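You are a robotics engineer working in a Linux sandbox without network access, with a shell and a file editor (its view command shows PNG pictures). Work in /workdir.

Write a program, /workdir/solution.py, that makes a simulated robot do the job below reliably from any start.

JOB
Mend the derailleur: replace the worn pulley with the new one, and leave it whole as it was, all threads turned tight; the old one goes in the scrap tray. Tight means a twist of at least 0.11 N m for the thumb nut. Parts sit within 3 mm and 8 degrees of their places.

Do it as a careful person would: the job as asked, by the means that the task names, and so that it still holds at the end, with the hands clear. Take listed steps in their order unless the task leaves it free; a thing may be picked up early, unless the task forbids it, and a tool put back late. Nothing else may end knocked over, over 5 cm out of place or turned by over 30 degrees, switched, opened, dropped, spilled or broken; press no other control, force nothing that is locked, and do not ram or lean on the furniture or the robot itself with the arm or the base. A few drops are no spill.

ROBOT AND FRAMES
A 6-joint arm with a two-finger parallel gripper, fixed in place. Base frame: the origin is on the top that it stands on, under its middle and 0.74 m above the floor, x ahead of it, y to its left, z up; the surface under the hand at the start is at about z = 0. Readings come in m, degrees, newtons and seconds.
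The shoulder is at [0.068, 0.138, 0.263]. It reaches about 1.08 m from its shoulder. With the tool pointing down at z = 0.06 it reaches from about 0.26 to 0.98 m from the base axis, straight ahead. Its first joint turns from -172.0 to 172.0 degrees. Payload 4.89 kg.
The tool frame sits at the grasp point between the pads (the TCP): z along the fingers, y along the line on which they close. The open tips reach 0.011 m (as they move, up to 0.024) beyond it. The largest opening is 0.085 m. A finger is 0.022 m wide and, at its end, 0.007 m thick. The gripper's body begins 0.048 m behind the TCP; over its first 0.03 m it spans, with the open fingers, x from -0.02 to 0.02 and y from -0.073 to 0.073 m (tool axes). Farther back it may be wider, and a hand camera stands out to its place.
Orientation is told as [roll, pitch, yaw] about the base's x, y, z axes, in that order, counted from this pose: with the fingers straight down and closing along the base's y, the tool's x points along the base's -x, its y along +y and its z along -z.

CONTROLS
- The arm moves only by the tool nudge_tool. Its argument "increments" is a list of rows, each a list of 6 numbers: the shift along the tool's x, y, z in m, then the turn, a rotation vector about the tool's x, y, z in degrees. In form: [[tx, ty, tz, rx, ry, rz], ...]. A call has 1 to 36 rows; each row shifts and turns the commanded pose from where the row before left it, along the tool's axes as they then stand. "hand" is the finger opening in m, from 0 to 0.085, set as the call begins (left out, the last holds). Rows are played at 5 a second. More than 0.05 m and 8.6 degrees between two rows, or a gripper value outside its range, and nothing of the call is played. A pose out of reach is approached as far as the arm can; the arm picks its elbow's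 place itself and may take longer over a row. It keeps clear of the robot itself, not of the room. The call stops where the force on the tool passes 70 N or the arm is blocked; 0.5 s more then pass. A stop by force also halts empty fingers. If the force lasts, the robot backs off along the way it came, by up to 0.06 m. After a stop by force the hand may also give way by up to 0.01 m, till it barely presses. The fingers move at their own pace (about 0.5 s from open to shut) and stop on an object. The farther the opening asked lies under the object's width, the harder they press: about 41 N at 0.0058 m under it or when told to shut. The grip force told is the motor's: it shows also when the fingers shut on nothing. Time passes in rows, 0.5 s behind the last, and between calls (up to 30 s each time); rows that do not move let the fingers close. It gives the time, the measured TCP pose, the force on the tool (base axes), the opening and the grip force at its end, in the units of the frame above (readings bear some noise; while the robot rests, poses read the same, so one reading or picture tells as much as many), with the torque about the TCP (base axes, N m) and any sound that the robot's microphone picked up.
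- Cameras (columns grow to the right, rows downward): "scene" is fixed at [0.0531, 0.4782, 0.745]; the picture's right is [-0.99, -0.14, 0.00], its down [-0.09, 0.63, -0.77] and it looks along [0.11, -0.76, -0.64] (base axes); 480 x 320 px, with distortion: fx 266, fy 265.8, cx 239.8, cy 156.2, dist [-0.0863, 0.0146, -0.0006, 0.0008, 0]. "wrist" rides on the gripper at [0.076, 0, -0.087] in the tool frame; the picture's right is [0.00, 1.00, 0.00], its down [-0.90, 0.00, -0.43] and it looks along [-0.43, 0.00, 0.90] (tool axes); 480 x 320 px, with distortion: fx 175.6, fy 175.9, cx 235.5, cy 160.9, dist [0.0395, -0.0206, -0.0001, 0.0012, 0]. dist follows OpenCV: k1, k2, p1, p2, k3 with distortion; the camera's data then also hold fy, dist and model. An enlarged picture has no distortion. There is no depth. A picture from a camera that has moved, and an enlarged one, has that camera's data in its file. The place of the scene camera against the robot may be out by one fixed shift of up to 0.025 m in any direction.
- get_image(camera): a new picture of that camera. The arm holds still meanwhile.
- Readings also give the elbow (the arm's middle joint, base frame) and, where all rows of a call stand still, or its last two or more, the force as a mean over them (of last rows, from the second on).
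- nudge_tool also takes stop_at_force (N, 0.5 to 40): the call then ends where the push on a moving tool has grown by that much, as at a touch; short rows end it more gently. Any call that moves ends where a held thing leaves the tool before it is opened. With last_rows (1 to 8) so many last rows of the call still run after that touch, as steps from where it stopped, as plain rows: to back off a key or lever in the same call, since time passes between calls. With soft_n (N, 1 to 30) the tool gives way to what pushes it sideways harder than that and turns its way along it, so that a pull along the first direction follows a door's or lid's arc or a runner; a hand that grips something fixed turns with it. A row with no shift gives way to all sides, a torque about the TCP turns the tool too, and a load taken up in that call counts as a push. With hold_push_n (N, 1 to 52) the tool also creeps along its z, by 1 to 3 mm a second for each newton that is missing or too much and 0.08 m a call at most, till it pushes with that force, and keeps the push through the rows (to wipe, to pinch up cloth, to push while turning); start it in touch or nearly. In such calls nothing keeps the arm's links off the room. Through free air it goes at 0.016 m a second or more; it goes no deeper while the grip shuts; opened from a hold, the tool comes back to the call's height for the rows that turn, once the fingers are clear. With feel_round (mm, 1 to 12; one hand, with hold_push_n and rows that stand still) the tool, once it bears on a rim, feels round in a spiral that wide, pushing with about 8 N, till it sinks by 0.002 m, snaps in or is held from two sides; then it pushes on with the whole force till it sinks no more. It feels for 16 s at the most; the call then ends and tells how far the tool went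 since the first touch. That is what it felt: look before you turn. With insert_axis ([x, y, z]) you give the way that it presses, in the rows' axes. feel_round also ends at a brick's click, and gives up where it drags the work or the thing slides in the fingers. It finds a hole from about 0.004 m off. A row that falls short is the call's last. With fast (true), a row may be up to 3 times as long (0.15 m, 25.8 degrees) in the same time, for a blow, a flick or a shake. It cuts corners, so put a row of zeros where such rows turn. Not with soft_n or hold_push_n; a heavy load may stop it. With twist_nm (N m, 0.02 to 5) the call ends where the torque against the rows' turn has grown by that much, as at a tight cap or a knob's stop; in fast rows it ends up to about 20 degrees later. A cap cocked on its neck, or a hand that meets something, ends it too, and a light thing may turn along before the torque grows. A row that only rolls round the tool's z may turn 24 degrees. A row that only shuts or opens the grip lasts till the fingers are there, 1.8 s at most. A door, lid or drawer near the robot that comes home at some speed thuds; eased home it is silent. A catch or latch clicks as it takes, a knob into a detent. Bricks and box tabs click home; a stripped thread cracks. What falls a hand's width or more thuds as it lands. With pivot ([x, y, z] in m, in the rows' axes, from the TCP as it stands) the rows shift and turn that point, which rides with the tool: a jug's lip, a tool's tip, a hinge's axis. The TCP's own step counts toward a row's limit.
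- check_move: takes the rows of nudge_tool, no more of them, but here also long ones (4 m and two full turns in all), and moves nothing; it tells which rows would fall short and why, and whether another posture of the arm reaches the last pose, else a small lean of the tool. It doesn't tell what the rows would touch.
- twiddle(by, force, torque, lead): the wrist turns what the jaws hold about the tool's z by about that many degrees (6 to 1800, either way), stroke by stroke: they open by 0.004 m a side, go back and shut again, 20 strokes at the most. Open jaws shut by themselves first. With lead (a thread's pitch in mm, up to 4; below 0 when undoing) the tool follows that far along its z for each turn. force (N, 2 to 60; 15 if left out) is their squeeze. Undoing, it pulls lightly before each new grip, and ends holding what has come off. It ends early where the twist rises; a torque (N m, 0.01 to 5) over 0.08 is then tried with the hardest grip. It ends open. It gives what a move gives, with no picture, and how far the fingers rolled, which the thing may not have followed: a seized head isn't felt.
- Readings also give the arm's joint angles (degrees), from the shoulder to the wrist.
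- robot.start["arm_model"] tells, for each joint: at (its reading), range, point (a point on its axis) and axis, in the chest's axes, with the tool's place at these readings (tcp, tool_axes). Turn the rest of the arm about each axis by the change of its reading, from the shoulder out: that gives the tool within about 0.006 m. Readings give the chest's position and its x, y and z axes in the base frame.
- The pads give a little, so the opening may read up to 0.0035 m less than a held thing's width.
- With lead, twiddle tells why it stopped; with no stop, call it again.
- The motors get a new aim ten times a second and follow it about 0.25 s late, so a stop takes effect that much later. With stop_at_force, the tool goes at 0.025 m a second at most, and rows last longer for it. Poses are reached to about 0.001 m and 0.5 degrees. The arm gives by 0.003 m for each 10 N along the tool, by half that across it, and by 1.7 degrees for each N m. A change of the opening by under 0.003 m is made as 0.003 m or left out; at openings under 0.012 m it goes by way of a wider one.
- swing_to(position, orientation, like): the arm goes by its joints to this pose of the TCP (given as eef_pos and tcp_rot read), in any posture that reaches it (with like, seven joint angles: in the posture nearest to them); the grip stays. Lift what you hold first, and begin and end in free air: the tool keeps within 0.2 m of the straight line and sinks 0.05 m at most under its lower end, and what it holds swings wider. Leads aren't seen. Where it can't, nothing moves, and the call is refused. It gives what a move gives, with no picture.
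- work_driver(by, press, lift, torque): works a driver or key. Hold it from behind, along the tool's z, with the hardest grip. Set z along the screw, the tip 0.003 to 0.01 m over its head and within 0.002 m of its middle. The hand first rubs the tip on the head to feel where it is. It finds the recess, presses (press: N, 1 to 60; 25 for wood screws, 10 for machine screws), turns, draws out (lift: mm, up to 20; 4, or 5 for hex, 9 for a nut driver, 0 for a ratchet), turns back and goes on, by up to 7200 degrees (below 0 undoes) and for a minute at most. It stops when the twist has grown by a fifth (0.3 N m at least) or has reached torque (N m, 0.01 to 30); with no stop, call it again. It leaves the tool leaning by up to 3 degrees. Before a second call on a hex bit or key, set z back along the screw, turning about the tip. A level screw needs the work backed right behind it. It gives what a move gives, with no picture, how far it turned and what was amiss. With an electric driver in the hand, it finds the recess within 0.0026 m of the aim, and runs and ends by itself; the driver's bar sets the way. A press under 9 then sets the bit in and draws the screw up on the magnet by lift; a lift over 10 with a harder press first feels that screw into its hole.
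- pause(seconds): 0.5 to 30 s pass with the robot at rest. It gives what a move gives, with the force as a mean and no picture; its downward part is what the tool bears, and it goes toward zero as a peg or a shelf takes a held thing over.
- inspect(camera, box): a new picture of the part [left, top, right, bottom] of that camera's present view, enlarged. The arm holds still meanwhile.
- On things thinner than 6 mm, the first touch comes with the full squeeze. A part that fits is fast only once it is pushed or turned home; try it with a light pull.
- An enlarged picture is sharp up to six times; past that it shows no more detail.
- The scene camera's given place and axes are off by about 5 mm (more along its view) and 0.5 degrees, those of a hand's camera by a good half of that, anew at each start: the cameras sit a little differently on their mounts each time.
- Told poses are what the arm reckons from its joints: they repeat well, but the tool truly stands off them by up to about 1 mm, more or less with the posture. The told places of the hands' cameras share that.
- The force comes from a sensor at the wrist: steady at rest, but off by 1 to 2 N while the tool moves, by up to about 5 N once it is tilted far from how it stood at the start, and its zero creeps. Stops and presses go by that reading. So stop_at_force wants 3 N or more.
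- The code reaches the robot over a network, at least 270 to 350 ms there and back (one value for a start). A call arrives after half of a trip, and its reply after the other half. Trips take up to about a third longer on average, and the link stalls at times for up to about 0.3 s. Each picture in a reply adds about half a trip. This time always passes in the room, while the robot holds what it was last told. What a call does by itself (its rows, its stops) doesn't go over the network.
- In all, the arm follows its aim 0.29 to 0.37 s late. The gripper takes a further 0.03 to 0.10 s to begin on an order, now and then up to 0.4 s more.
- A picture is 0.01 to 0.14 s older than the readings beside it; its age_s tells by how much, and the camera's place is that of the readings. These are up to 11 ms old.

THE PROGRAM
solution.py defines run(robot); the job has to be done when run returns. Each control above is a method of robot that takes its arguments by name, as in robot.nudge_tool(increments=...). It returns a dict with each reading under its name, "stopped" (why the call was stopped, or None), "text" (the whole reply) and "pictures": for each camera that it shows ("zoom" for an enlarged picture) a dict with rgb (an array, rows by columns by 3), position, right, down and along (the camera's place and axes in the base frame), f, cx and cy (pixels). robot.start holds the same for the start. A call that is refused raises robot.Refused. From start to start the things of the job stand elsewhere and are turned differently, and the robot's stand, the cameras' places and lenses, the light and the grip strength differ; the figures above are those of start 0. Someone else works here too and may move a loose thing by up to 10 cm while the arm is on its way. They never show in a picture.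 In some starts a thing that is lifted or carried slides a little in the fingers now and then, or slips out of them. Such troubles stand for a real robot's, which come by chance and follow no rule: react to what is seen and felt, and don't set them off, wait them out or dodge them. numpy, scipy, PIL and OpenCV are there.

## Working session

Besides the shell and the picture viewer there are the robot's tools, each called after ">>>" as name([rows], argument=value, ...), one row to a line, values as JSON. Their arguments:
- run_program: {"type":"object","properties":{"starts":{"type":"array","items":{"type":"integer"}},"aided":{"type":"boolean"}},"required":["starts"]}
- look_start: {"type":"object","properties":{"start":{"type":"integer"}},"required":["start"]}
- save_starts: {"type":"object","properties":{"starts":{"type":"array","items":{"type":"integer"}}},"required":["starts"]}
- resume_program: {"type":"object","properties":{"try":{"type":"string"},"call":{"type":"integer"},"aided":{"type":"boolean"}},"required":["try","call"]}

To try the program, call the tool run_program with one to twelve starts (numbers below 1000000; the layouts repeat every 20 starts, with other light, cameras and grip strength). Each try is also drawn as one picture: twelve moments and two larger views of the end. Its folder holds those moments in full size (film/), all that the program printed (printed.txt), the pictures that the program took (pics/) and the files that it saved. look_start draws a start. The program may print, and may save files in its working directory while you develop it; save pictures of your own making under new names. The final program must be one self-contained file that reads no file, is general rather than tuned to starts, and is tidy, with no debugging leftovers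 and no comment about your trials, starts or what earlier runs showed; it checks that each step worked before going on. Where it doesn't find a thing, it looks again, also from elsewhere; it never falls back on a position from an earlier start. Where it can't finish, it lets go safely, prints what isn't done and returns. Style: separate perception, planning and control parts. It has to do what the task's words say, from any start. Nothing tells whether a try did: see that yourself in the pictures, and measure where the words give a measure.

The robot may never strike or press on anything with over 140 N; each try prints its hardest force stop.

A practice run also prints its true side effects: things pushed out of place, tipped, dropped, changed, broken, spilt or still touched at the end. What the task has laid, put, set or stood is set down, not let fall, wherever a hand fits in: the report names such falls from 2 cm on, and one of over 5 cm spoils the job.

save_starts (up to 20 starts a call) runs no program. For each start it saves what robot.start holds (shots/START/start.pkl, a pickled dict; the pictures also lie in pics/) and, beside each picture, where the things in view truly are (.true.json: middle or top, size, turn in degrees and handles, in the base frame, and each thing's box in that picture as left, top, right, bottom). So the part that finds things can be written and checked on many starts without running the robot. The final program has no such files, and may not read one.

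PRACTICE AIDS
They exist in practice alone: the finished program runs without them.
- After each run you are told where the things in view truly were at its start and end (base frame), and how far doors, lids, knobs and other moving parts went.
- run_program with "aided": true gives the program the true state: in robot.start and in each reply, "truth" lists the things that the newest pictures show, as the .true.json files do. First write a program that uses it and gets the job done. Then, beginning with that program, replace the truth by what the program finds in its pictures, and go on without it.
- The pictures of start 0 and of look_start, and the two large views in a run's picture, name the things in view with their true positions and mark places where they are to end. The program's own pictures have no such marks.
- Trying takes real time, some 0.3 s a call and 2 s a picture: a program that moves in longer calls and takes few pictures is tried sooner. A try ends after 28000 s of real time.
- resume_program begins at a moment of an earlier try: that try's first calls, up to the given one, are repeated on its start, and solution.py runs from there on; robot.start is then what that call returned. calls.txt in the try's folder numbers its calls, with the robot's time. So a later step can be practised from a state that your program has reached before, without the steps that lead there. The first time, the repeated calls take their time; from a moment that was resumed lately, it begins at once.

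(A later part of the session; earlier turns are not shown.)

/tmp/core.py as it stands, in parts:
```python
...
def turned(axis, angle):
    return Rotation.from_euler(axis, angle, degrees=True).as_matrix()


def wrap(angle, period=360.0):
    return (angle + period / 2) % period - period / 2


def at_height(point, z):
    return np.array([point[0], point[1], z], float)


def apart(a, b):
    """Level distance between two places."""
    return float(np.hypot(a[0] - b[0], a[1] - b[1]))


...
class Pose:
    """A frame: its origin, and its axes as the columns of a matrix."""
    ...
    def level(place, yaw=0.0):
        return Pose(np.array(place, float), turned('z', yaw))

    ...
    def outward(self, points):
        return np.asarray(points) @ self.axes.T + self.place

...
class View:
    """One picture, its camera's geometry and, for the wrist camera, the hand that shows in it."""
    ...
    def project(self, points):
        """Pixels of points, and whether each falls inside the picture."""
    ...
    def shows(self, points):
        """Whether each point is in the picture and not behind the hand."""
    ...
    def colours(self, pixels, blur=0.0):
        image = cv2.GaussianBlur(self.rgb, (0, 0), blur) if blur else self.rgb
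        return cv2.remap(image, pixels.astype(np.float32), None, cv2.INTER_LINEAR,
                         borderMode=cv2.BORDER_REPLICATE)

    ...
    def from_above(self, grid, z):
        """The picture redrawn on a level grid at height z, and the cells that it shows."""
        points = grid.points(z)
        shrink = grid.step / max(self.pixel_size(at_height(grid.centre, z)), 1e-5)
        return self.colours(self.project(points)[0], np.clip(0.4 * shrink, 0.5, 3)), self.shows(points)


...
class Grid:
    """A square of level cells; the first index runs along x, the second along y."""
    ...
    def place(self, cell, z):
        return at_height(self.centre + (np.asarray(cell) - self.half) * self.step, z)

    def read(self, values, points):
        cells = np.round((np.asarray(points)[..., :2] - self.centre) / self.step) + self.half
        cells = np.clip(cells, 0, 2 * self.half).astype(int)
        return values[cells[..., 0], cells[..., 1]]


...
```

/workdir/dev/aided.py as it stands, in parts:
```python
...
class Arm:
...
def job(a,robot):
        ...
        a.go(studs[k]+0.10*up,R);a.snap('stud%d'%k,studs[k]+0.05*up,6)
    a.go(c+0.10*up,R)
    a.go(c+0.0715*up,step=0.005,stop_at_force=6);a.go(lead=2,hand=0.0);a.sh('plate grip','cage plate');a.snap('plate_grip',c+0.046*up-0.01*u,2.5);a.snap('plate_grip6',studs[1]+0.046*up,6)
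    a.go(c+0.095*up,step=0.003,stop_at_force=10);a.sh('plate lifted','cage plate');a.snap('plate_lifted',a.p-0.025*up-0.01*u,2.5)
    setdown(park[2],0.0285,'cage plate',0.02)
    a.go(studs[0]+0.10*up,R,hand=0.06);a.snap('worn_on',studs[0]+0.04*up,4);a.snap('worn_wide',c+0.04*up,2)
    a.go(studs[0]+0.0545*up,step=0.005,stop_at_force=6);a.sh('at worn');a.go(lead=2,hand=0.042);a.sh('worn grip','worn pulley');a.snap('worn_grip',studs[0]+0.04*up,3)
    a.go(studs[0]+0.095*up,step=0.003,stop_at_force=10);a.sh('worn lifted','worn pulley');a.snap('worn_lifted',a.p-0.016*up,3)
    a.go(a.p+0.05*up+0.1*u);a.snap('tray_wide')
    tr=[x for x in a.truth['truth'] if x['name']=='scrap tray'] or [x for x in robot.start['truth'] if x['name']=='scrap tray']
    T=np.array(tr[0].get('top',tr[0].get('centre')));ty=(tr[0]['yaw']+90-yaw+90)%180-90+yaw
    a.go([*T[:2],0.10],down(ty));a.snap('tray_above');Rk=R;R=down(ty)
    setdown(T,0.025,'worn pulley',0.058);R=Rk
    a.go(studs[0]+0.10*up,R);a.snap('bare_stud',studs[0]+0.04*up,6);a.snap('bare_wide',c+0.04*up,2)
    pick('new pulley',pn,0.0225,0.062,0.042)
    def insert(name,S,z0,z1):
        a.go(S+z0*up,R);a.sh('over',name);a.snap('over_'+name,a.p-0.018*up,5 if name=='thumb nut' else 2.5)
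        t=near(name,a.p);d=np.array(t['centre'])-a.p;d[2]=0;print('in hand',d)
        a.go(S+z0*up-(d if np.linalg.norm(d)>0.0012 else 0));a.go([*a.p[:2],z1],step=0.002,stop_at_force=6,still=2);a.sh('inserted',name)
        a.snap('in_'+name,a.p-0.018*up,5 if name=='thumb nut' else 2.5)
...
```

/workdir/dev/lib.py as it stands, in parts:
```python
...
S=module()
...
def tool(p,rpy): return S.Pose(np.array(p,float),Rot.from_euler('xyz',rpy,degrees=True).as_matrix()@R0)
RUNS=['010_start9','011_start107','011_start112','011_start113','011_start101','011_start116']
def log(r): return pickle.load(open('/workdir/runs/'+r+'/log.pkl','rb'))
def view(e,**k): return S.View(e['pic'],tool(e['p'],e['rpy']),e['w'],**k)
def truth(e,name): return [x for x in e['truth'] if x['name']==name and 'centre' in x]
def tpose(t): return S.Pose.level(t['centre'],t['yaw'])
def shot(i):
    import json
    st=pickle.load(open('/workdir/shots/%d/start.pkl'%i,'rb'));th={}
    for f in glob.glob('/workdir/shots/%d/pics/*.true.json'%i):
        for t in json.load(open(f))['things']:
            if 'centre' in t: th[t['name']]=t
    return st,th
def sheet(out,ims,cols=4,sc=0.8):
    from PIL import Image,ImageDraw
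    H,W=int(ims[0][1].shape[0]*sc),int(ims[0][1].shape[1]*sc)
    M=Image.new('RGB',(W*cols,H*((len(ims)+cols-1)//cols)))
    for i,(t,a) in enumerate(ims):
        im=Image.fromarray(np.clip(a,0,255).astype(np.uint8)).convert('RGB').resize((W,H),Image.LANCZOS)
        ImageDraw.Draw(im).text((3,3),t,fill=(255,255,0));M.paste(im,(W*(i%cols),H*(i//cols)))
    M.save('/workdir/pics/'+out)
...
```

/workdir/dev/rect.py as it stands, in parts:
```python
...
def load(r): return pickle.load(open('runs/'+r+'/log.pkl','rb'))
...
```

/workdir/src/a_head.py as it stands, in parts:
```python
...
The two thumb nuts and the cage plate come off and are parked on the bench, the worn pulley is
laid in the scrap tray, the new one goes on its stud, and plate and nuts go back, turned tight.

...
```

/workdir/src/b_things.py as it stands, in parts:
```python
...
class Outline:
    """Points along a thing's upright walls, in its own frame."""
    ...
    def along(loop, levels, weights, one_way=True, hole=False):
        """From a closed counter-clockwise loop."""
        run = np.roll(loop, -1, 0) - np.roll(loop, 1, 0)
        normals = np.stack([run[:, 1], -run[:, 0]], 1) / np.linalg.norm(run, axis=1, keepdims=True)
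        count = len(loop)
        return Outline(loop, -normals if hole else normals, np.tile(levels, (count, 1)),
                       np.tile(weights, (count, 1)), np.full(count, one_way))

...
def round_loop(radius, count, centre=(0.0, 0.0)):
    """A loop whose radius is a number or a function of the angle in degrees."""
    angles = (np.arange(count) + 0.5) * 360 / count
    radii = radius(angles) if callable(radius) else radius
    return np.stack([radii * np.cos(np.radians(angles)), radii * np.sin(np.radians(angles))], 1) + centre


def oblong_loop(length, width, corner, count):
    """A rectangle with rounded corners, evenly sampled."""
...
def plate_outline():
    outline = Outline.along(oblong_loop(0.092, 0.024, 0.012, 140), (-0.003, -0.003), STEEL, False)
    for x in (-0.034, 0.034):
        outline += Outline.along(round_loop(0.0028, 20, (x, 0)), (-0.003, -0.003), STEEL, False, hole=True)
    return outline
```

View /workdir/pics/m1.png

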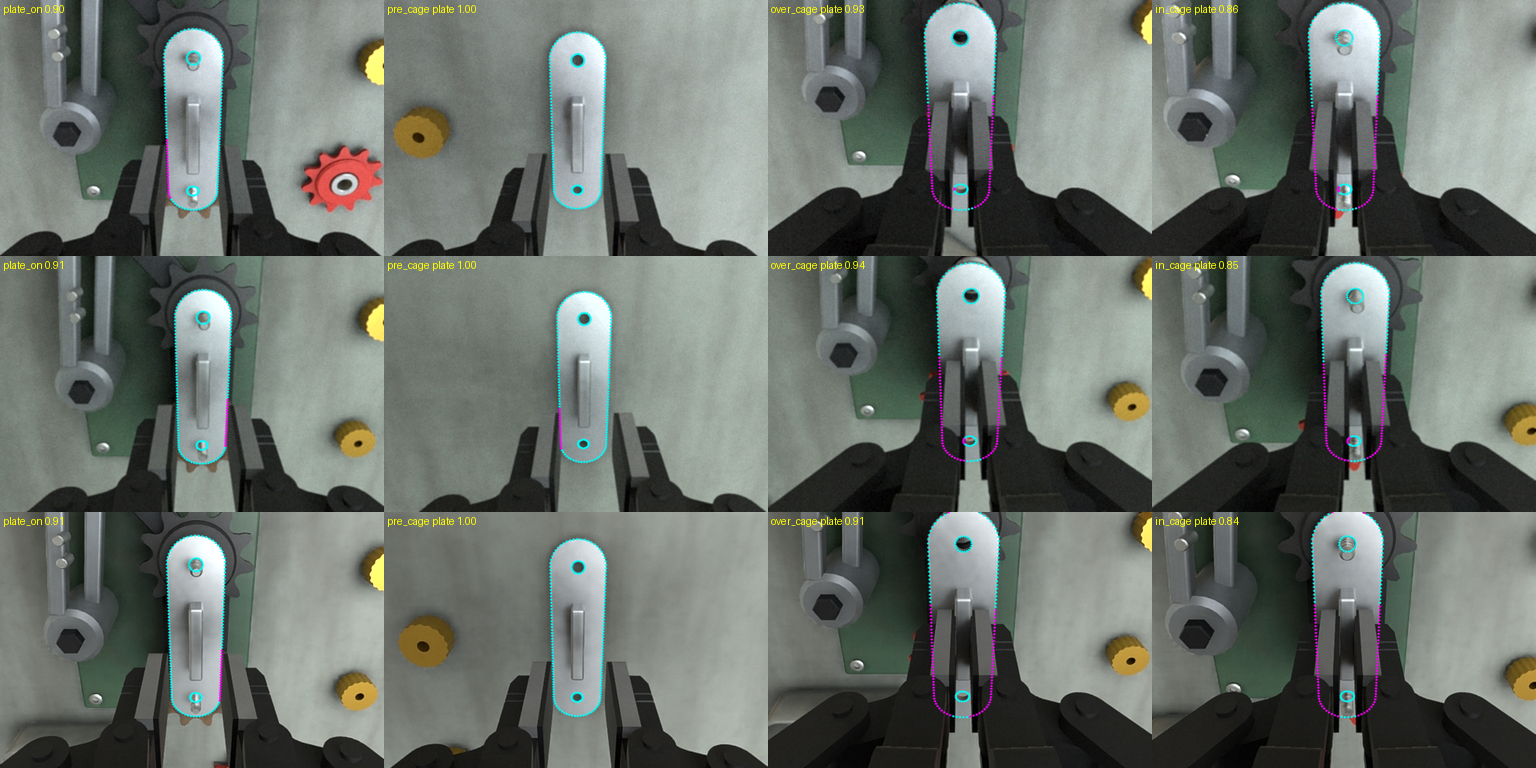

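```bash
cd /workdir && sed -i 's/oblong_loop(0.092, 0.024, 0.012, 140)/oblong_loop(0.0917, 0.0239, 0.01195, 140)/; s/round_loop(0.0028, 20/round_loop(0.00275, 20/' src/b_things.py && cat > /tmp/t8.py <<'EOF'
import sys,time;sys.path.insert(0,'/workdir/dev')
from shape import *
M=pickle.load(open('/workdir/dev/mounts.pkl','rb'))
def white(v,c):
    g=S.Grid(c,0.3,0.005);im,ok=v.from_above(g,0);x=im[ok];L=np.log(x+5);ch=L-L.mean(1,keepdims=True)
    k=(np.abs(ch).max(1)<0.2)&(x.mean(1)>45);return np.exp(np.median(ch[k],0)),np.median(x[k])
st={}
for r in RUNS:
    L=log(r);c=truth(L[0],'cage plate')[0]['centre']
    W=white(view(L[0],mount=M[r]),c)[0]
    print(r,W,[ (np.round(white(view(e,mount=M[r]),e['p'])[0],2).tolist(),int(white(view(e,mount=M[r]),e['p'])[1])) for e in L if e['tag'] in('left_thumb nut','pre_cage plate','left_cage plate')][:3])
    for e in L:
        v=view(e,mount=M[r],white=W)
        for t in e['truth']:
            if 'centre' not in t: continue
            n=t['name'];ring={'thumb nut':(0.007,0.006),'new pulley':(0.014,0.004),'worn pulley':(0.0215,0.001),'upper pulley':(0.0215,0.001)}.get(n)
            if n=='cage plate': P=tpose(t).outward([[x,y,-0.003] for x in(-.02,-.01,.01,.02) for y in(-.008,.008)])
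            elif ring:
                if n in('worn pulley','upper pulley') and not(e['tag'].startswith('worn') or 'pulley' in e['tag']): continue
                if n=='new pulley' and t['centre'][2]>0.03 and 'pulley' not in e['tag']: continue
                if n in('worn pulley','upper pulley'): ring=(0.014,0.004)
                P=np.column_stack([S.round_loop(ring[0],12),np.full(12,ring[1])])+t['centre']
            else: continue
            ok=v.shows(P)
            if ok.mean()<0.9: continue
            x=np.median(v.colours(v.project(P[None])[0])[0],0);l=np.log(x+5)
            st.setdefault(n,[]).append([l[0]-l[1],l[2]-l[1],x.mean()])
for n,a in st.items(): print(n,len(a),*[np.percentile(np.array(a)[:,k],[0,3,50,97,100]) for k in range(3)])
EOF
python /tmp/t8.py
```

```text
010_start9 [0.98 1.03 0.99] [([0.9800000190734863, 1.0299999713897705, 0.9900000095367432], 97), ([0.9800000190734863, 1.0299999713897705, 0.9900000095367432], 104), ([0.9800000190734863, 1.0299999713897705, 0.9900000095367432], 108)]
011_start107 [0.98 1.04 0.98] [([0.9800000190734863, 1.0399999618530273, 0.9800000190734863], 92), ([0.9700000286102295, 1.0399999618530273, 0.9800000190734863], 91), ([0.9700000286102295, 1.0399999618530273, 0.9800000190734863], 99)]
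011_start112 [0.99 1.03 0.98] [([0.9900000095367432, 1.0299999713897705, 0.9800000190734863], 96), ([0.9900000095367432, 1.0299999713897705, 0.9800000190734863], 89), ([0.9900000095367432, 1.0299999713897705, 0.9800000190734863], 94)]
011_start113 [1.01 1.03 0.96] [([1.0099999904632568, 1.0299999713897705, 0.9599999785423279], 124), ([1.0099999904632568, 1.0299999713897705, 0.9599999785423279], 121), ([1.0099999904632568, 1.0299999713897705, 0.9599999785423279], 120)]
011_start101 [0.99 1.03 0.98] [([0.9900000095367432, 1.0299999713897705, 0.9800000190734863], 125), ([0.9900000095367432, 1.0299999713897705, 0.9800000190734863], 120), ([0.9900000095367432, 1.0299999713897705, 0.9800000190734863], 121)]
011_start116 [1.   1.04 0.96] [([1.0, 1.0399999618530273, 0.9599999785423279], 103), ([1.0, 1.0399999618530273, 0.9599999785423279], 100), ([1.0, 1.0399999618530273, 0.9599999785423279], 114)]
new pulley 86 [0.57 0.6  0.95 1.16 1.2 ] [-0.15 -0.12 -0.04  0.03  0.04] [ 39.2   44.67  89.15 121.79 126.89]
cage plate 123 [-0.01 -0.01  0.    0.04  0.08] [0.03 0.03 0.06 0.07 0.07] [100.69 106.11 168.63 231.05 254.51]
thumb nut 346 [0.03 0.19 0.25 0.28 0.31] [-1.   -0.94 -0.78 -0.6  -0.29] [ 29.    35.26 100.12 190.05 229.07]
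worn pulley 39 [0.13 0.18 0.21 0.22 0.22] [-0.64 -0.25 -0.17 -0.15 -0.15] [ 36.4   37.31  57.13  98.31 145.16]
upper pulley 8 [-0.02 -0.01  0.01  0.06  0.06] [-0.09 -0.07  0.05  0.06  0.06] [32.96 36.91 56.77 69.7  69.7 ]
```

```bash
cd /workdir && cat > src/e_search.py <<'EOF'
def tints(colours):
    """How much redder and how much bluer than green each colour is, as log ratios."""
    logs = np.log(colours + 5.0)
    return logs[..., 0] - logs[..., 1], logs[..., 2] - logs[..., 1]


def has_colour(colours, name):
    """Which of the colours, balanced so that the bench is grey, belong to a material."""
    red, blue = tints(colours)
    return {'brass': (blue < -0.3) & (red > 0.0) & (red < -0.62 * blue),
            'red': (red > 0.42) & (blue > -0.45 * red),
            'rust': (red > 0.11) & (red < 0.36) & (blue < -0.06) & (blue > -0.34),
            'green': (red < -0.1) & (blue < -0.03),
            'steel': (np.abs(red) < 0.12) & (np.abs(blue - 0.05) < 0.12)}[name]


def bench_white(view, grid):
    """The bench's colour cast in this camera."""
    colours, shown = view.from_above(grid, 0.0)
    logs = np.log(colours[shown] + 5.0)
    casts = logs - logs.mean(1, keepdims=True)
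    greyish = (np.abs(casts).max(1) < 0.2) & (logs.mean(1) > np.log(55)) & (casts[:, 1] > casts[:, 0] - 0.01)
    return np.exp(np.median(casts[greyish], 0)) if greyish.sum() > 50 else np.ones(3)


def correlate(values, grid, points, weights):
    """For each cell, the weighted sum of the values at the points laid out round that cell."""
    cells = np.round(points / grid.step).astype(int)
    half = np.abs(cells).max()
    kernel = np.zeros((2 * half + 1,) * 2, np.float32)
    np.add.at(kernel, tuple((cells + half).T), weights)
    return cv2.filter2D(values.astype(np.float32), -1, kernel, borderType=cv2.BORDER_CONSTANT)


def best_places(scores, yaws, grid, z, least, spacing):
    """The peaks of a stack of score maps, best first, as pairs of score and pose."""
    top = cv2.GaussianBlur(np.max(scores, 0), (0, 0), 0.6)
    found = []
    while top.max() >= least and len(found) < 8:
        cell = np.unravel_index(np.argmax(top), top.shape)
        yaw = yaws[int(np.argmax([score[cell] for score in scores]))]
        found.append((float(top[cell]), Pose.level(grid.place(cell, z), yaw)))
        cv2.circle(top, (int(cell[1]), int(cell[0])), int(spacing / grid.step), -1.0, -1)
    return found


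def match_patch(view, grid, z, colour, inside, outside, yaws, least):
    """Places where the inside points have the colour and the outside points do not."""
    colours, shown = view.from_above(grid, z)
    mask = has_colour(colours, colour) & shown
    points = np.vstack([inside, outside])
    weights = np.repeat([1 / len(inside), -1 / len(outside)], [len(inside), len(outside)])
    scores = [correlate(mask, grid, points @ turned('z', yaw)[:2, :2].T, weights) for yaw in yaws]
    return best_places(scores, yaws, grid, z, least, np.abs(inside).max() * 1.5)


def match_edges(view, grid, z, outline, least):
    """Places where the picture has edges that run as the outline does."""
    colours, shown = view.from_above(grid, z)
    logs = cv2.GaussianBlur(np.log(colours + 20.0), (0, 0), 0.7)
    flow = 0j
    for channel in (logs.mean(-1), 3 * (logs[..., 2] - logs[..., 1])):
        along_x, along_y = np.gradient(channel)
        flow = flow + (along_x + 1j * along_y) ** 2
    flow = flow / (np.abs(flow) + 0.015 ** 2) * ndimage.binary_erosion(shown)
    yaws, scores = np.arange(0, 180, 4.0), []
    for yaw in yaws:
        points = outline.points @ turned('z', yaw)[:2, :2].T
        runs = ((outline.normals @ (1, 1j)) * np.exp(1j * np.radians(yaw))) ** 2 / len(points)
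        scores.append(correlate(flow.real, grid, points, runs.real) + correlate(flow.imag, grid, points, runs.imag))
    return best_places(scores, yaws, grid, z, least, 0.03)


EOF
cat > /tmp/t9.py <<'EOF'
import sys,time;sys.path.insert(0,'/workdir/dev')
from shape import *
ins=np.vstack([S.oblong_loop(.186-d,.104-d,.004,100) for d in(.008,.02)]);out=np.vstack([S.oblong_loop(.186+d,.104+d,.004,100) for d in(.016,.04)])
for i in range(20):
    st,th=shot(i);pl=th['cage plate'];F=S.Pose.level(pl['centre'],pl['yaw']+180);B=F.outward([-0.016,-0.021,0]);line='%2d'%i
    for cam in('scene','wrist'):
        t0=time.time();tl=tool(st['eef_pos'],st['tcp_rot']) if cam=='wrist' else None
        g=S.Grid((0,0),0.95,0.005)
        W=S.bench_white(S.View(st['pictures'][cam],tl,.085),g);v=S.View(st['pictures'][cam],tl,.085,white=W)
        c=S.match_patch(v,g,0.005,'green',ins,out,np.arange(0,180,10.),0.15)
        line+=' | '+cam[0]+' '+' '.join('%.2f(%d,%d)'%(s,S.apart(p.place,B)*1e3,S.wrap(p.yaw-F.yaw,180)) for s,p in c[:3])
    print(line,'%.1f'%(time.time()-t0))
EOF
python /tmp/t9.py
```

```text
 0 | s 0.57(15,0) 0.32(515,-30) 0.19(390,80) | w 0.21(4,0) 0.19(156,0) 0.5
 1 | s 0.57(11,0) 0.30(537,-20) 0.27(267,-20) | w 0.51(4,0) 0.5
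 2 | s 0.53(9,0) 0.18(135,10) 0.15(141,80) | w 0.56(4,0) 0.29(284,-30) 0.18(129,-10) 0.5
 3 | s 0.49(5,5) 0.16(134,55) 0.15(137,15) | w 0.45(1,5) 0.16(131,-5) 0.5
 4 | s 0.61(19,0) 0.33(705,-40) 0.30(310,-10) | w 0.26(349,0) 0.23(81,80) 0.18(76,60) 0.5
 5 | s 0.35(19,-20) | w 0.35(419,-40) 0.33(1,0) 0.16(154,-30) 0.5
 6 | s 0.56(16,0) 0.22(353,10) 0.17(121,-30) | w 0.32(6,0) 0.29(354,0) 0.16(241,-80) 0.5
 7 | s 0.31(1,5) 0.20(301,-5) 0.16(153,-25) | w 0.46(5,-5) 0.16(135,-35) 0.5
 8 | s 0.29(9,-5) 0.16(408,-15) | w 0.42(0,5) 0.21(278,-25) 0.19(539,65) 0.5
 9 | s 0.57(12,0) 0.34(678,-30) 0.30(340,-20) | w 0.31(4,10) 0.5
10 | s 0.54(19,0) 0.36(691,-40) 0.34(294,-20) | w 0.45(4,0) 0.21(274,-30) 0.5
11 | s 0.65(15,0) 0.32(685,70) 0.32(277,-40) | w 0.50(4,0) 0.15(132,80) 0.5
12 | s 0.26(41,-19) | w 0.58(1,0) 0.29(316,-19) 0.26(589,-29) 0.5
13 | s 0.26(18,5) 0.16(116,85) | w 0.28(7,5) 0.15(151,-35) 0.5
14 | s 0.50(11,0) 0.19(550,-10) 0.15(445,-90) | w 0.49(4,0) 0.5
15 | s 0.36(24,5) 0.15(247,-5) | w 0.32(20,-15) 0.15(110,65) 0.5
16 | s 0.50(18,0) 0.30(336,-40) 0.27(859,-20) | w 0.24(9,0) 0.20(131,70) 0.5
17 | s 0.53(19,0) 0.33(794,-20) 0.31(324,10) | w 0.17(535,10) 0.16(590,-30) 0.5
18 | s 0.38(15,5) 0.21(360,-5) 0.20(223,-5) | w  0.5
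19 | s 0.60(19,0) 0.35(654,-40) 0.28(265,-20) | w 0.38(27,-20) 0.16(133,0) 0.5
```

```bash
cd /workdir && cat > /tmp/t10.py <<'EOF'
import sys,time;sys.path.insert(0,'/workdir/dev')
from shape import *
ims=[]
for i,cam in ((5,'scene'),(8,'scene'),(12,'scene'),(13,'scene'),(0,'scene'),(4,'wrist'),(6,'wrist'),(17,'wrist')):
    st,th=shot(i);pl=th['cage plate'];F=S.Pose.level(pl['centre'],pl['yaw']+180);B=F.outward([-0.016,-0.021,0])
    tl=tool(st['eef_pos'],st['tcp_rot']) if cam=='wrist' else None
    W=S.bench_white(S.View(st['pictures'][cam],tl,.085),S.Grid((0,0),0.95,0.005));v=S.View(st['pictures'][cam],tl,.085,white=W)
    im,ok=v.from_above(S.Grid(B,0.15,0.0015),0.005);r,b=S.tints(im)
    ims+=[('%d %s'%(i,cam)+str(W),im*1.4),('red',np.repeat((128+r*600)[...,None],3,-1)),('blue',np.repeat((128+b*600)[...,None],3,-1))]
sheet('m1.png',ims,6,1.2)
EOF
python /tmp/t10.py
```

```text
(no output)
```

View /workdir/pics/m1.png

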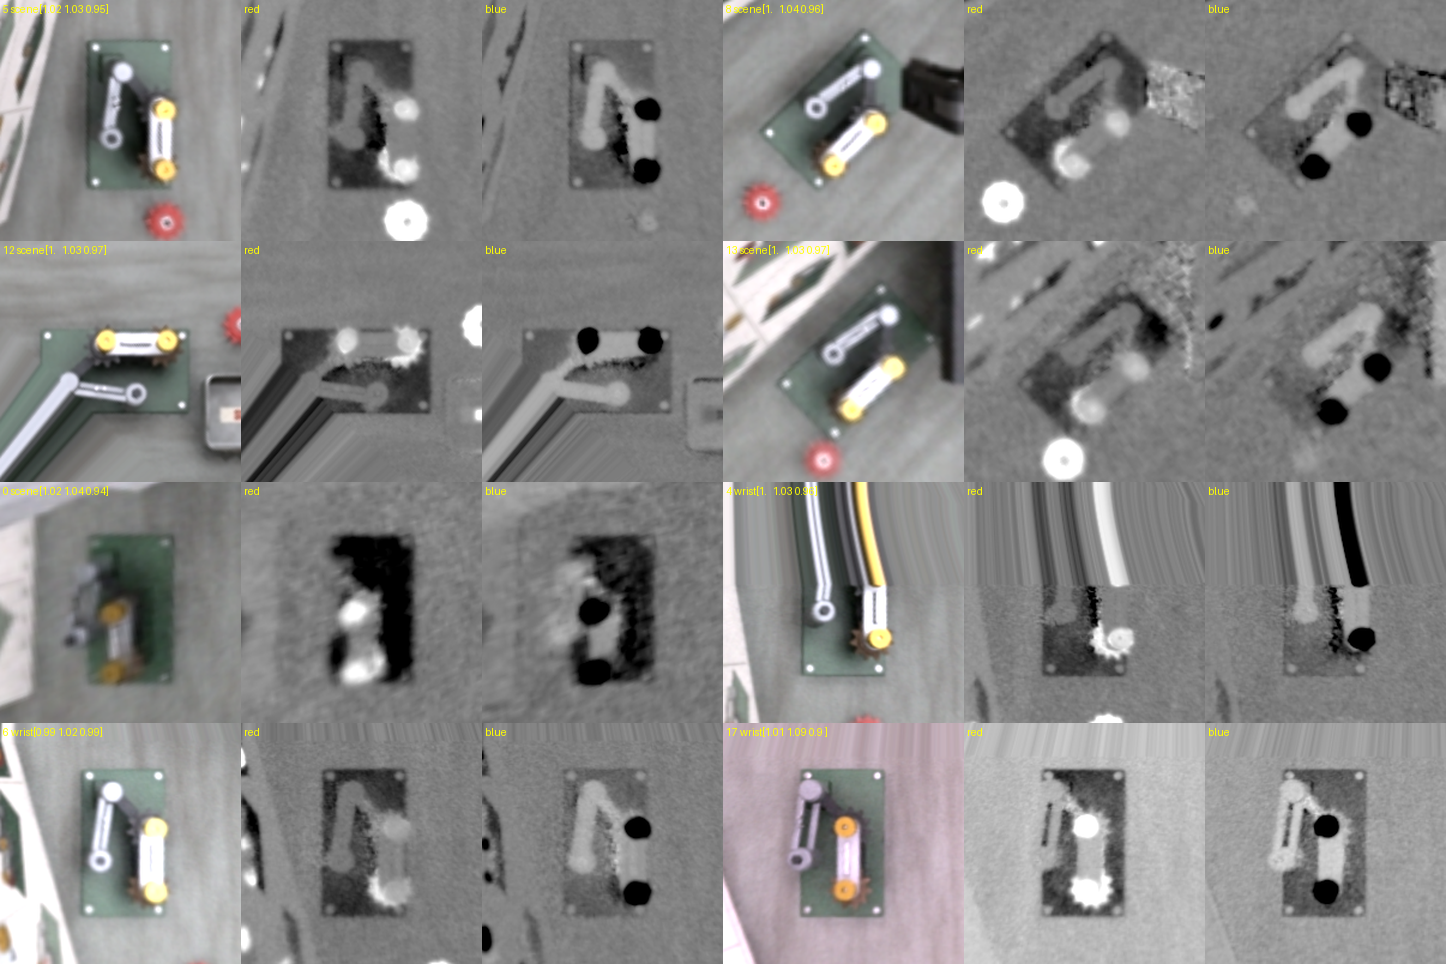

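```bash
cd /workdir && python - <<'EOF'
s=open('src/e_search.py').read()
a=s.index('def bench_white');b=s.index('def correlate')
s=s[:a]+'''def bench_white(view, grid):
    """The bench's colour cast in this camera: the commonest of the greyish colours."""
    colours, shown = view.from_above(grid, 0.0)
    logs = np.log(colours[shown & (colours.min(-1) > 45) & (colours.max(-1) < 235)] + 5.0)
    casts, cast = logs - logs.mean(1, keepdims=True), np.array([0.0, 0.03, -0.03])
    for width in np.geomspace(0.08, 0.025, 8):
        near = np.exp(-np.sum((casts - cast) ** 2, 1) / width ** 2)
        cast = (near @ casts + cast) / (near.sum() + 1)
    return np.exp(cast)


def bare_bench(view, grid):
    """The cells that look like bare bench in this view: grey, even and not glaring."""
    colours, shown = view.from_above(grid, 0.0)
    red, blue = tints(cv2.GaussianBlur(colours, (0, 0), 0.004 / grid.step))
    light = np.log(cv2.GaussianBlur(colours.mean(-1), (0, 0), 0.002 / grid.step) + 10)
    even = np.hypot(*np.gradient(light)) / grid.step < 14
    return shown & even & (np.abs(red) < 0.035) & (np.abs(blue) < 0.04) & (colours.max(-1) < 235)


'''+s[b:]
s=s.replace("'green': (red < -0.1) & (blue < -0.03)","'green': (red < -0.055) & (blue < 0.0)")
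open('src/e_search.py','w').write(s)
EOF
python /tmp/t9.py | cut -c1-150
cat > /tmp/t11.py <<'EOF'
import sys,time;sys.path.insert(0,'/workdir/dev')
from shape import *
ims=[]
def one(tag,pic,tl,c):
    g=S.Grid(c,0.4,0.002);W=S.bench_white(S.View(pic,tl,.085),g);v=S.View(pic,tl,.085,white=W)
    im,ok=v.from_above(g,0);m=S.bare_bench(v,g);im=im*1.2;im[m]=im[m]*0.5+(0,0,120);im[~ok]=0;ims.append((tag,im))
for r in RUNS:
    e=log(r)[0];one(r,e['pic'],tool(e['p'],e['rpy']),truth(e,'cage plate')[0]['centre'])
for i in (3,4,6,8,11,12,15,17,19):
    st,th=shot(i);one(str(i),st['pictures']['wrist'],tool(st['eef_pos'],st['tcp_rot']),th['cage plate']['centre'])
sheet('m1.png',ims,5,0.76)
EOF
python /tmp/t11.py
```

```text
 0 | s 0.67(19,0) 0.34(510,-30) 0.21(121,-10) | w 0.25(6,0) 0.23(151,0) 0.6
 1 | s 0.65(11,0) 0.34(527,-20) 0.30(269,-10) | w 0.61(6,0) 0.17(194,-20) 0.17(134,70) 0.5
 2 | s 0.67(12,0) 0.21(139,-10) 0.20(142,-90) | w 0.66(1,0) 0.33(207,-10) 0.20(129,-10) 0.5
 3 | s 0.61(8,5) 0.19(147,-25) | w 0.52(1,5) 0.19(131,-5) 0.16(130,85) 0.6
 4 | s 0.68(14,0) 0.43(690,-40) 0.35(340,70) | w 0.33(346,0) 0.33(54,-90) 0.23(220,0) 0.5
 5 | s 0.62(14,0) 0.18(126,80) 0.16(139,10) | w 0.61(4,0) 0.37(419,-40) 0.17(129,10) 0.5
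 6 | s 0.63(16,0) 0.27(403,10) 0.20(154,-80) | w 0.60(1,0) 0.36(354,0) 0.29(184,10) 0.5
 7 | s 0.54(1,5) 0.24(301,-5) 0.21(200,-5) | w 0.57(5,5) 0.20(290,-25) 0.19(124,-5) 0.5
 8 | s 0.56(15,5) 0.22(336,-15) 0.21(156,65) | w 0.58(5,-5) 0.31(405,-25) 0.29(283,-25) 0.5
 9 | s 0.62(12,0) 0.37(650,-30) 0.34(336,-20) | w 0.45(1,0) 0.24(250,-20) 0.15(289,-20) 0.5
10 | s 0.65(15,0) 0.42(680,-40) 0.37(301,-20) | w 0.57(1,0) 0.25(202,-20) 0.22(294,60) 0.5
11 | s 0.67(15,0) 0.41(277,-20) 0.37(729,0) | w 0.67(5,0) 0.18(134,0) 0.5
12 | s 0.44(14,0) 0.16(142,-29) | w 0.76(6,0) 0.34(370,10) 0.28(244,-9) 0.5
13 | s 0.54(18,5) 0.21(137,-5) 0.20(266,-5) | w 0.35(2,5) 0.18(148,-45) 0.5
14 | s 0.60(11,0) 0.24(550,-10) 0.18(308,-10) | w 0.53(4,0) 0.22(390,-30) 0.19(339,60) 0.6
15 | s 0.58(24,5) 0.20(247,-5) 0.18(151,-5) | w 0.36(20,-15) 0.16(109,65) 0.5
16 | s 0.62(16,0) 0.37(341,-30) 0.32(859,10) | w 0.26(7,0) 0.21(133,70) 0.5
17 | s 0.65(21,0) 0.44(776,-30) 0.35(329,10) | w 0.74(1,0) 0.59(595,-10) 0.33(250,40) 0.5
18 | s 0.54(15,5) 0.35(204,-5) 0.29(268,-5) | w  0.5
19 | s 0.70(19,0) 0.39(640,-40) 0.33(271,-20) | w 0.61(5,0) 0.19(134,10) 0.18(127,-10) 0.5
```

View /workdir/pics/m1.png

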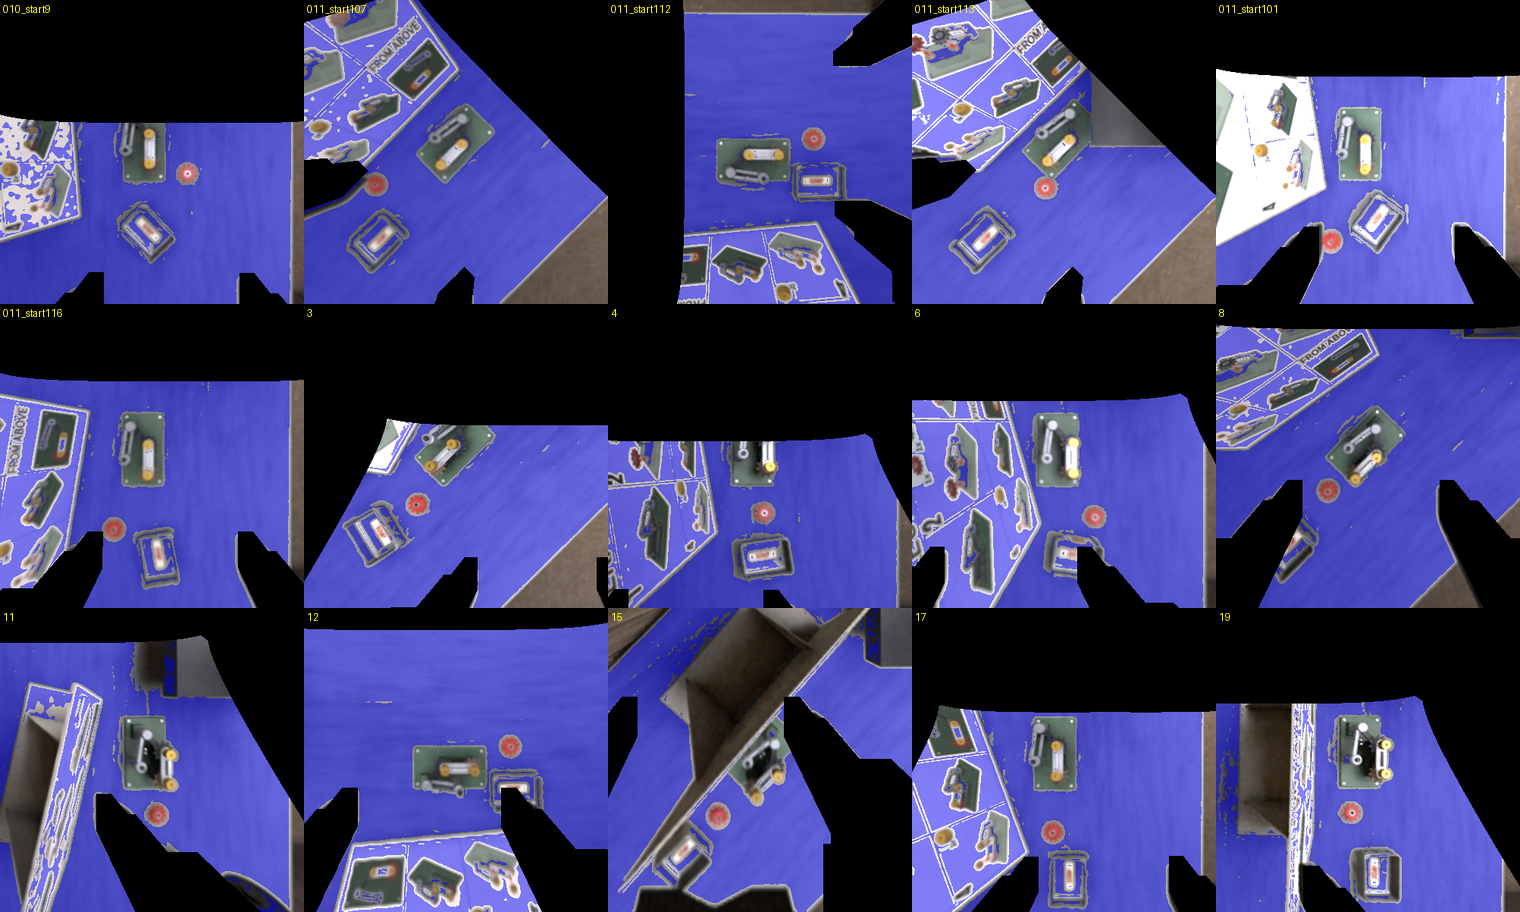

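```bash
cd /workdir && python - <<'EOF'
s=open('src/e_search.py').read()
a=s.index('def bare_bench');b=s.index('def correlate')
s=s[:a]+'''def disc(radius, grid):
    size = 2 * int(round(radius / grid.step)) + 1
    return cv2.getStructuringElement(cv2.MORPH_ELLIPSE, (size, size))


def opened(mask, radius, grid):
    """The mask without what is narrower than a disc of this radius."""
    return cv2.morphologyEx(mask.astype(np.uint8), cv2.MORPH_OPEN, disc(radius, grid)) > 0


def bare_bench(view, grid):
    """The cells that this view shows as bare bench: its largest stretch of even grey."""
    colours, shown = view.from_above(grid, 0.0)
    red, blue = tints(cv2.GaussianBlur(colours, (0, 0), 0.004 / grid.step))
    light = np.log(cv2.GaussianBlur(colours.mean(-1), (0, 0), 0.002 / grid.step) + 10)
    even = np.hypot(*np.gradient(light)) / grid.step < 14
    grey = shown & even & (np.abs(red) < 0.04) & (np.abs(blue) < 0.045) & (colours.max(-1) < 245)
    marks, _ = ndimage.label(~grey, np.ones((3, 3)))
    grey |= np.bincount(marks.ravel())[marks] * grid.step ** 2 < 0.00025
    stretches, count = ndimage.label(opened(grey, 0.008, grid))
    if not count:
        return np.zeros_like(grey)
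    return stretches == 1 + np.argmax(np.bincount(stretches.ravel())[1:])


'''+s[b:]
open('src/e_search.py','w').write(s)
EOF
python /tmp/t11.py
cat > /tmp/t12.py <<'EOF'
import sys,time;sys.path.insert(0,'/workdir/dev')
from shape import *
M=pickle.load(open('/workdir/dev/mounts.pkl','rb'))
rim=S.Outline.along(S.oblong_loop(0.119,0.089,0.012,120),(0,0),S.STEEL,False)
pl=S.plate_outline()
def rep(c,t): return ' '.join('%.2f(%d,%d)'%(s,S.apart(p.place,t['centre'])*1e3,S.wrap(p.yaw-t['yaw'],180)) for s,p in c[:3])
for r in RUNS:
    L=log(r);c=truth(L[0],'cage plate')[0]['centre'];W=S.bench_white(view(L[0]),S.Grid(c,.4,.004))
    for e in L:
        v=view(e,mount=M[r],white=W);t0=time.time()
        if e['tag'] in('survey','survey2','tray_above','left_worn pulley','held_worn pulley') and truth(e,'scrap tray'):
            t=truth(e,'scrap tray')[0];print(r,e['tag'],'tray',rep(S.match_edges(v,S.Grid(t['centre'],0.3,0.002),0.028,rim,0.15),t),'%.1f'%(time.time()-t0))
        if e['tag'] in('tray_wide','wide_cage plate','pre_cage plate') and truth(e,'cage plate'):
            t=truth(e,'cage plate')[0];print(r,e['tag'],'   plate',rep(S.match_edges(v,S.Grid(t['centre'],0.2,0.0015),0.003,pl,0.15),t),'%.1f'%(time.time()-t0))
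EOF
python /tmp/t12.py
```

```text
010_start9 survey tray 0.70(2,0) 0.47(194,-44) 0.46(231,-36) 0.5
010_start9 survey2 tray 0.82(2,0) 0.49(190,-44) 0.39(202,-44) 0.5
010_start9 tray_wide    plate 0.40(151,-8) 0.40(1,0) 0.37(199,88) 0.5
010_start9 tray_above tray 0.46(2,0) 0.43(270,-80) 0.42(220,-36) 0.5
010_start9 held_worn pulley tray 0.30(18,88) 0.21(39,-88) 0.18(86,0) 0.5
010_start9 left_worn pulley tray 0.65(4,0) 0.34(32,-88) 0.29(28,0) 0.5
010_start9 wide_cage plate    plate 0.92(1,0) 0.54(169,0) 0.52(157,0) 0.5
010_start9 pre_cage plate    plate 0.76(1,0) 0.33(69,-20) 0.32(31,4) 0.5
011_start107 survey tray 0.76(24,1) 0.52(295,-3) 0.49(299,1) 0.5
011_start107 survey2 tray 0.79(22,1) 0.53(290,-7) 0.46(297,-3) 0.5
011_start107 tray_wide    plate 0.90(1,1) 0.53(182,1) 0.48(171,5) 0.5
011_start107 tray_above tray 0.51(2,1) 0.42(258,9) 0.39(143,-71) 0.5
011_start107 held_worn pulley tray 0.32(15,89) 0.24(19,-87) 0.20(25,1) 0.5
011_start107 left_worn pulley tray 0.70(0,1) 0.38(32,89) 0.31(39,1) 0.5
011_start107 wide_cage plate    plate 0.89(1,1) 0.49(46,1) 0.46(133,1) 0.5
011_start107 pre_cage plate    plate 0.75(2,1) 0.32(32,1) 0.29(28,-3) 0.5
011_start112 survey tray 0.70(4,1) 0.51(160,-7) 0.51(190,-11) 0.5
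011_start112 survey2 tray 0.71(5,1) 0.51(151,-3) 0.44(191,-11) 0.5
011_start112 tray_wide    plate 0.44(151,-6) 0.39(2,-6) 0.36(197,82) 0.5
011_start112 tray_above tray 0.55(130,5) 0.46(8,1) 0.44(22,-83) 0.5
011_start112 held_worn pulley tray 0.27(18,-87) 0.24(40,89) 0.18(86,1) 0.5
011_start112 left_worn pulley tray 0.60(8,5) 0.34(34,89) 0.30(26,-87) 0.4
011_start112 wide_cage plate    plate 0.85(0,2) 0.58(168,-2) 0.50(158,2) 0.5
011_start112 pre_cage plate    plate 0.75(0,2) 0.33(31,-2) 0.33(68,-18) 0.5
011_start113 survey tray 0.73(4,-3) 0.51(34,-3) 0.46(297,-11) 0.5
011_start113 survey2 tray 0.70(25,1) 0.51(8,1) 0.46(293,5) 0.5
011_start113 tray_wide    plate 0.44(153,-3) 0.43(148,1) 0.43(8,-3) 0.5
011_start113 tray_above tray 0.79(0,1) 0.49(264,1) 0.38(30,85) 0.5
011_start113 held_worn pulley tray 0.35(11,1) 0.32(31,89) 0.29(41,-87) 0.5
011_start113 left_worn pulley tray 0.84(0,1) 0.36(31,1) 0.33(30,-7) 0.5
011_start113 wide_cage plate    plate 0.41(242,89) 0.40(66,-83) 0.37(160,-3) 0.5
011_start113 pre_cage plate    plate 0.48(32,-3) 0.38(132,-3) 0.37(72,-87) 0.5
011_start113 wide_cage plate    plate 0.69(73,-7) 0.57(61,-7) 0.57(25,13) 0.5
011_start113 pre_cage plate    plate 0.48(32,-3) 0.39(130,-3) 0.36(161,-3) 0.5
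011_start113 wide_cage plate    plate 0.69(73,-7) 0.58(61,-7) 0.57(184,-23) 0.5
011_start113 pre_cage plate    plate 0.49(32,-3) 0.38(130,-3) 0.36(161,-3) 0.5
011_start113 wide_cage plate    plate 0.68(73,-7) 0.59(61,-7) 0.57(184,-23) 0.5
011_start113 pre_cage plate    plate 0.47(32,-3) 0.37(132,-3) 0.36(72,-87) 0.5
011_start101 survey tray 0.83(4,0) 0.53(182,36) 0.51(217,24) 0.5
011_start101 survey2 tray 0.84(4,0) 0.53(178,36) 0.44(219,24) 0.5
011_start101 tray_wide    plate 0.90(2,1) 0.48(154,53) 0.41(39,13) 0.5
011_start101 tray_above tray 0.53(2,0) 0.44(275,40) 0.42(158,36) 0.5
011_start101 held_worn pulley tray 0.30(18,88) 0.20(51,88) 0.18(25,-4) 0.5
011_start101 left_worn pulley tray 0.69(2,0) 0.41(33,88) 0.29(35,8) 0.5
011_start101 wide_cage plate    plate 0.84(1,1) 0.45(43,21) 0.44(45,-15) 0.5
011_start101 pre_cage plate    plate 0.64(1,1) 0.43(49,13) 0.32(32,1) 0.5
011_start101 wide_cage plate    plate 0.78(1,1) 0.47(135,-39) 0.45(55,13) 0.5
011_start101 pre_cage plate    plate 0.63(1,1) 0.44(49,13) 0.32(32,1) 0.5
011_start101 wide_cage plate    plate 0.78(2,1) 0.48(135,-39) 0.45(52,21) 0.5
011_start101 pre_cage plate    plate 0.63(1,1) 0.43(49,13) 0.32(32,-3) 0.5
011_start101 wide_cage plate    plate 0.79(1,1) 0.48(135,-39) 0.46(55,17) 0.5
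011_start101 pre_cage plate    plate 0.63(1,1) 0.42(51,17) 0.31(32,1) 0.5
011_start116 survey tray 0.73(6,-1) 0.50(250,-9) 0.41(257,-1) 0.5
011_start116 survey2 tray 0.73(4,-1) 0.50(250,-9) 0.40(31,-89) 0.5
011_start116 tray_wide    plate 0.91(0,0) 0.48(132,88) 0.43(46,-4) 0.5
011_start116 tray_above tray 0.47(2,-1) 0.47(212,-5) 0.44(106,87) 0.5
011_start116 held_worn pulley tray 0.27(16,-89) 0.24(40,-89) 0.17(30,3) 0.5
011_start116 left_worn pulley tray 0.63(0,-1) 0.30(34,-89) 0.30(30,-1) 0.5
011_start116 wide_cage plate    plate 0.91(0,0) 0.52(106,-80) 0.47(46,0) 0.5
011_start116 pre_cage plate    plate 0.73(1,0) 0.35(30,0) 0.28(31,-4) 0.5
```

View /workdir/pics/m1.png

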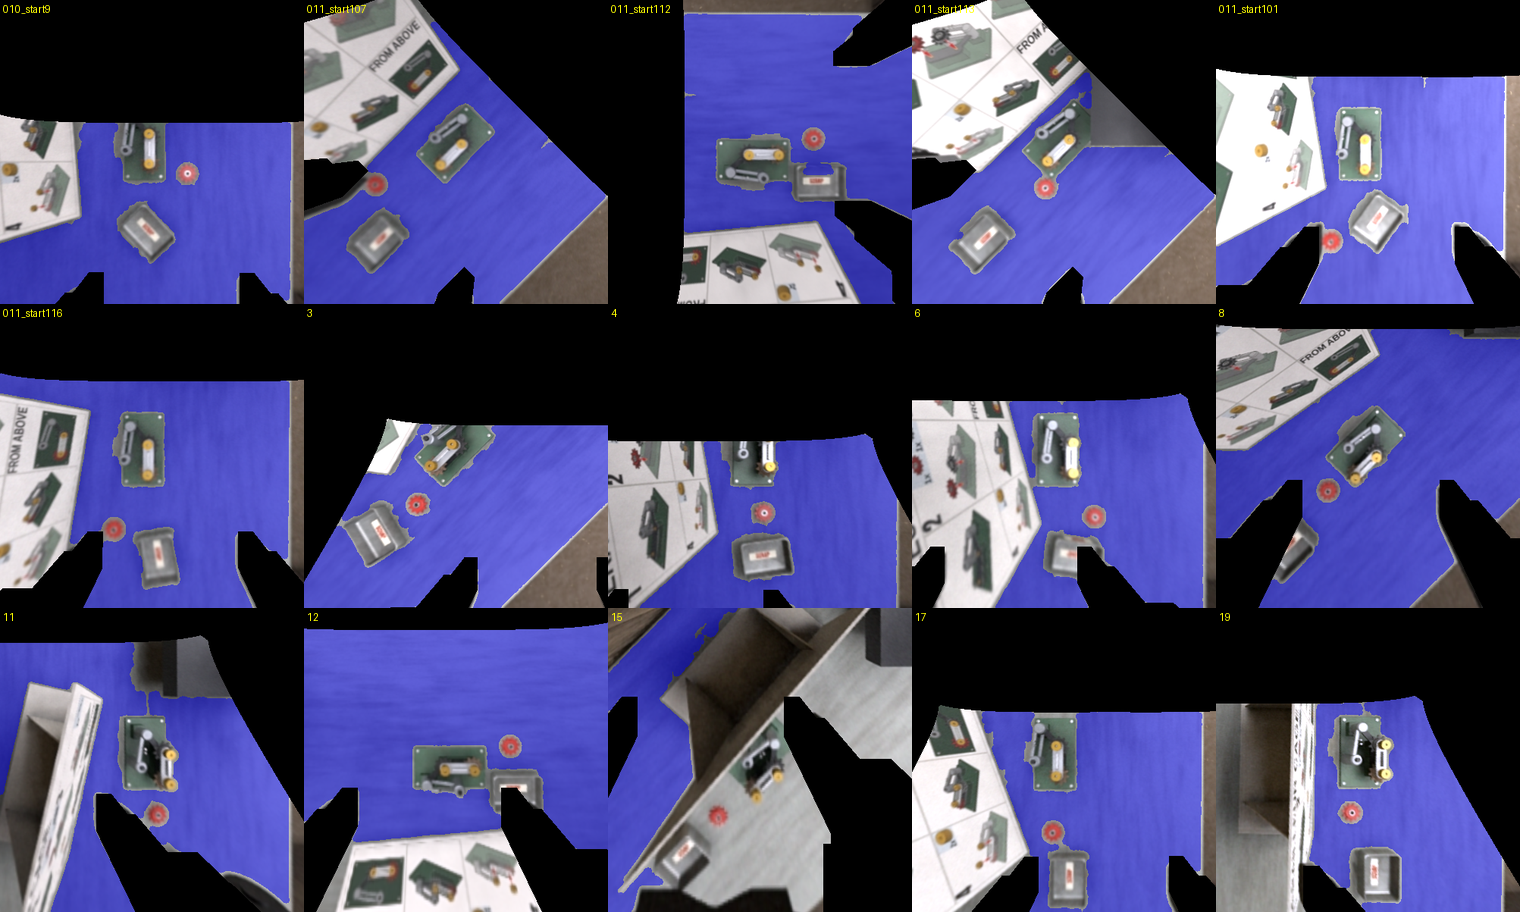

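```bash
cd /workdir && cat > /tmp/t13.py <<'EOF'
import sys,time;sys.path.insert(0,'/workdir/dev')
from shape import *
M=pickle.load(open('/workdir/dev/mounts.pkl','rb'));ims=[]
for r,tag in ((RUNS[1],'tray_above'),(RUNS[1],'left_worn pulley'),(RUNS[3],'tray_above'),(RUNS[4],'survey2')):
    e=[e for e in log(r) if e['tag']==tag][0];v=view(e,mount=M[r]);t=truth(e,'scrap tray')[0];T=S.Pose.level(S.at_height(t['centre'],0),t['yaw'])
    for z in (0.004,0.028):
        g=S.Grid((0,0),0.07,0.0004);P=T.outward(g.points(z));im=v.colours(v.project(P)[0])*1.4
        for k in range(-7,8):
            im[175+25*k,::4]=(0,255,255);im[::4,175+25*k]=(0,255,255)
        ims.append(('%s %s z=%.3f'%(r,tag,z),im))
sheet('m1.png',ims,4,1.08)
EOF
python /tmp/t13.py
```

```text
(no output)
```

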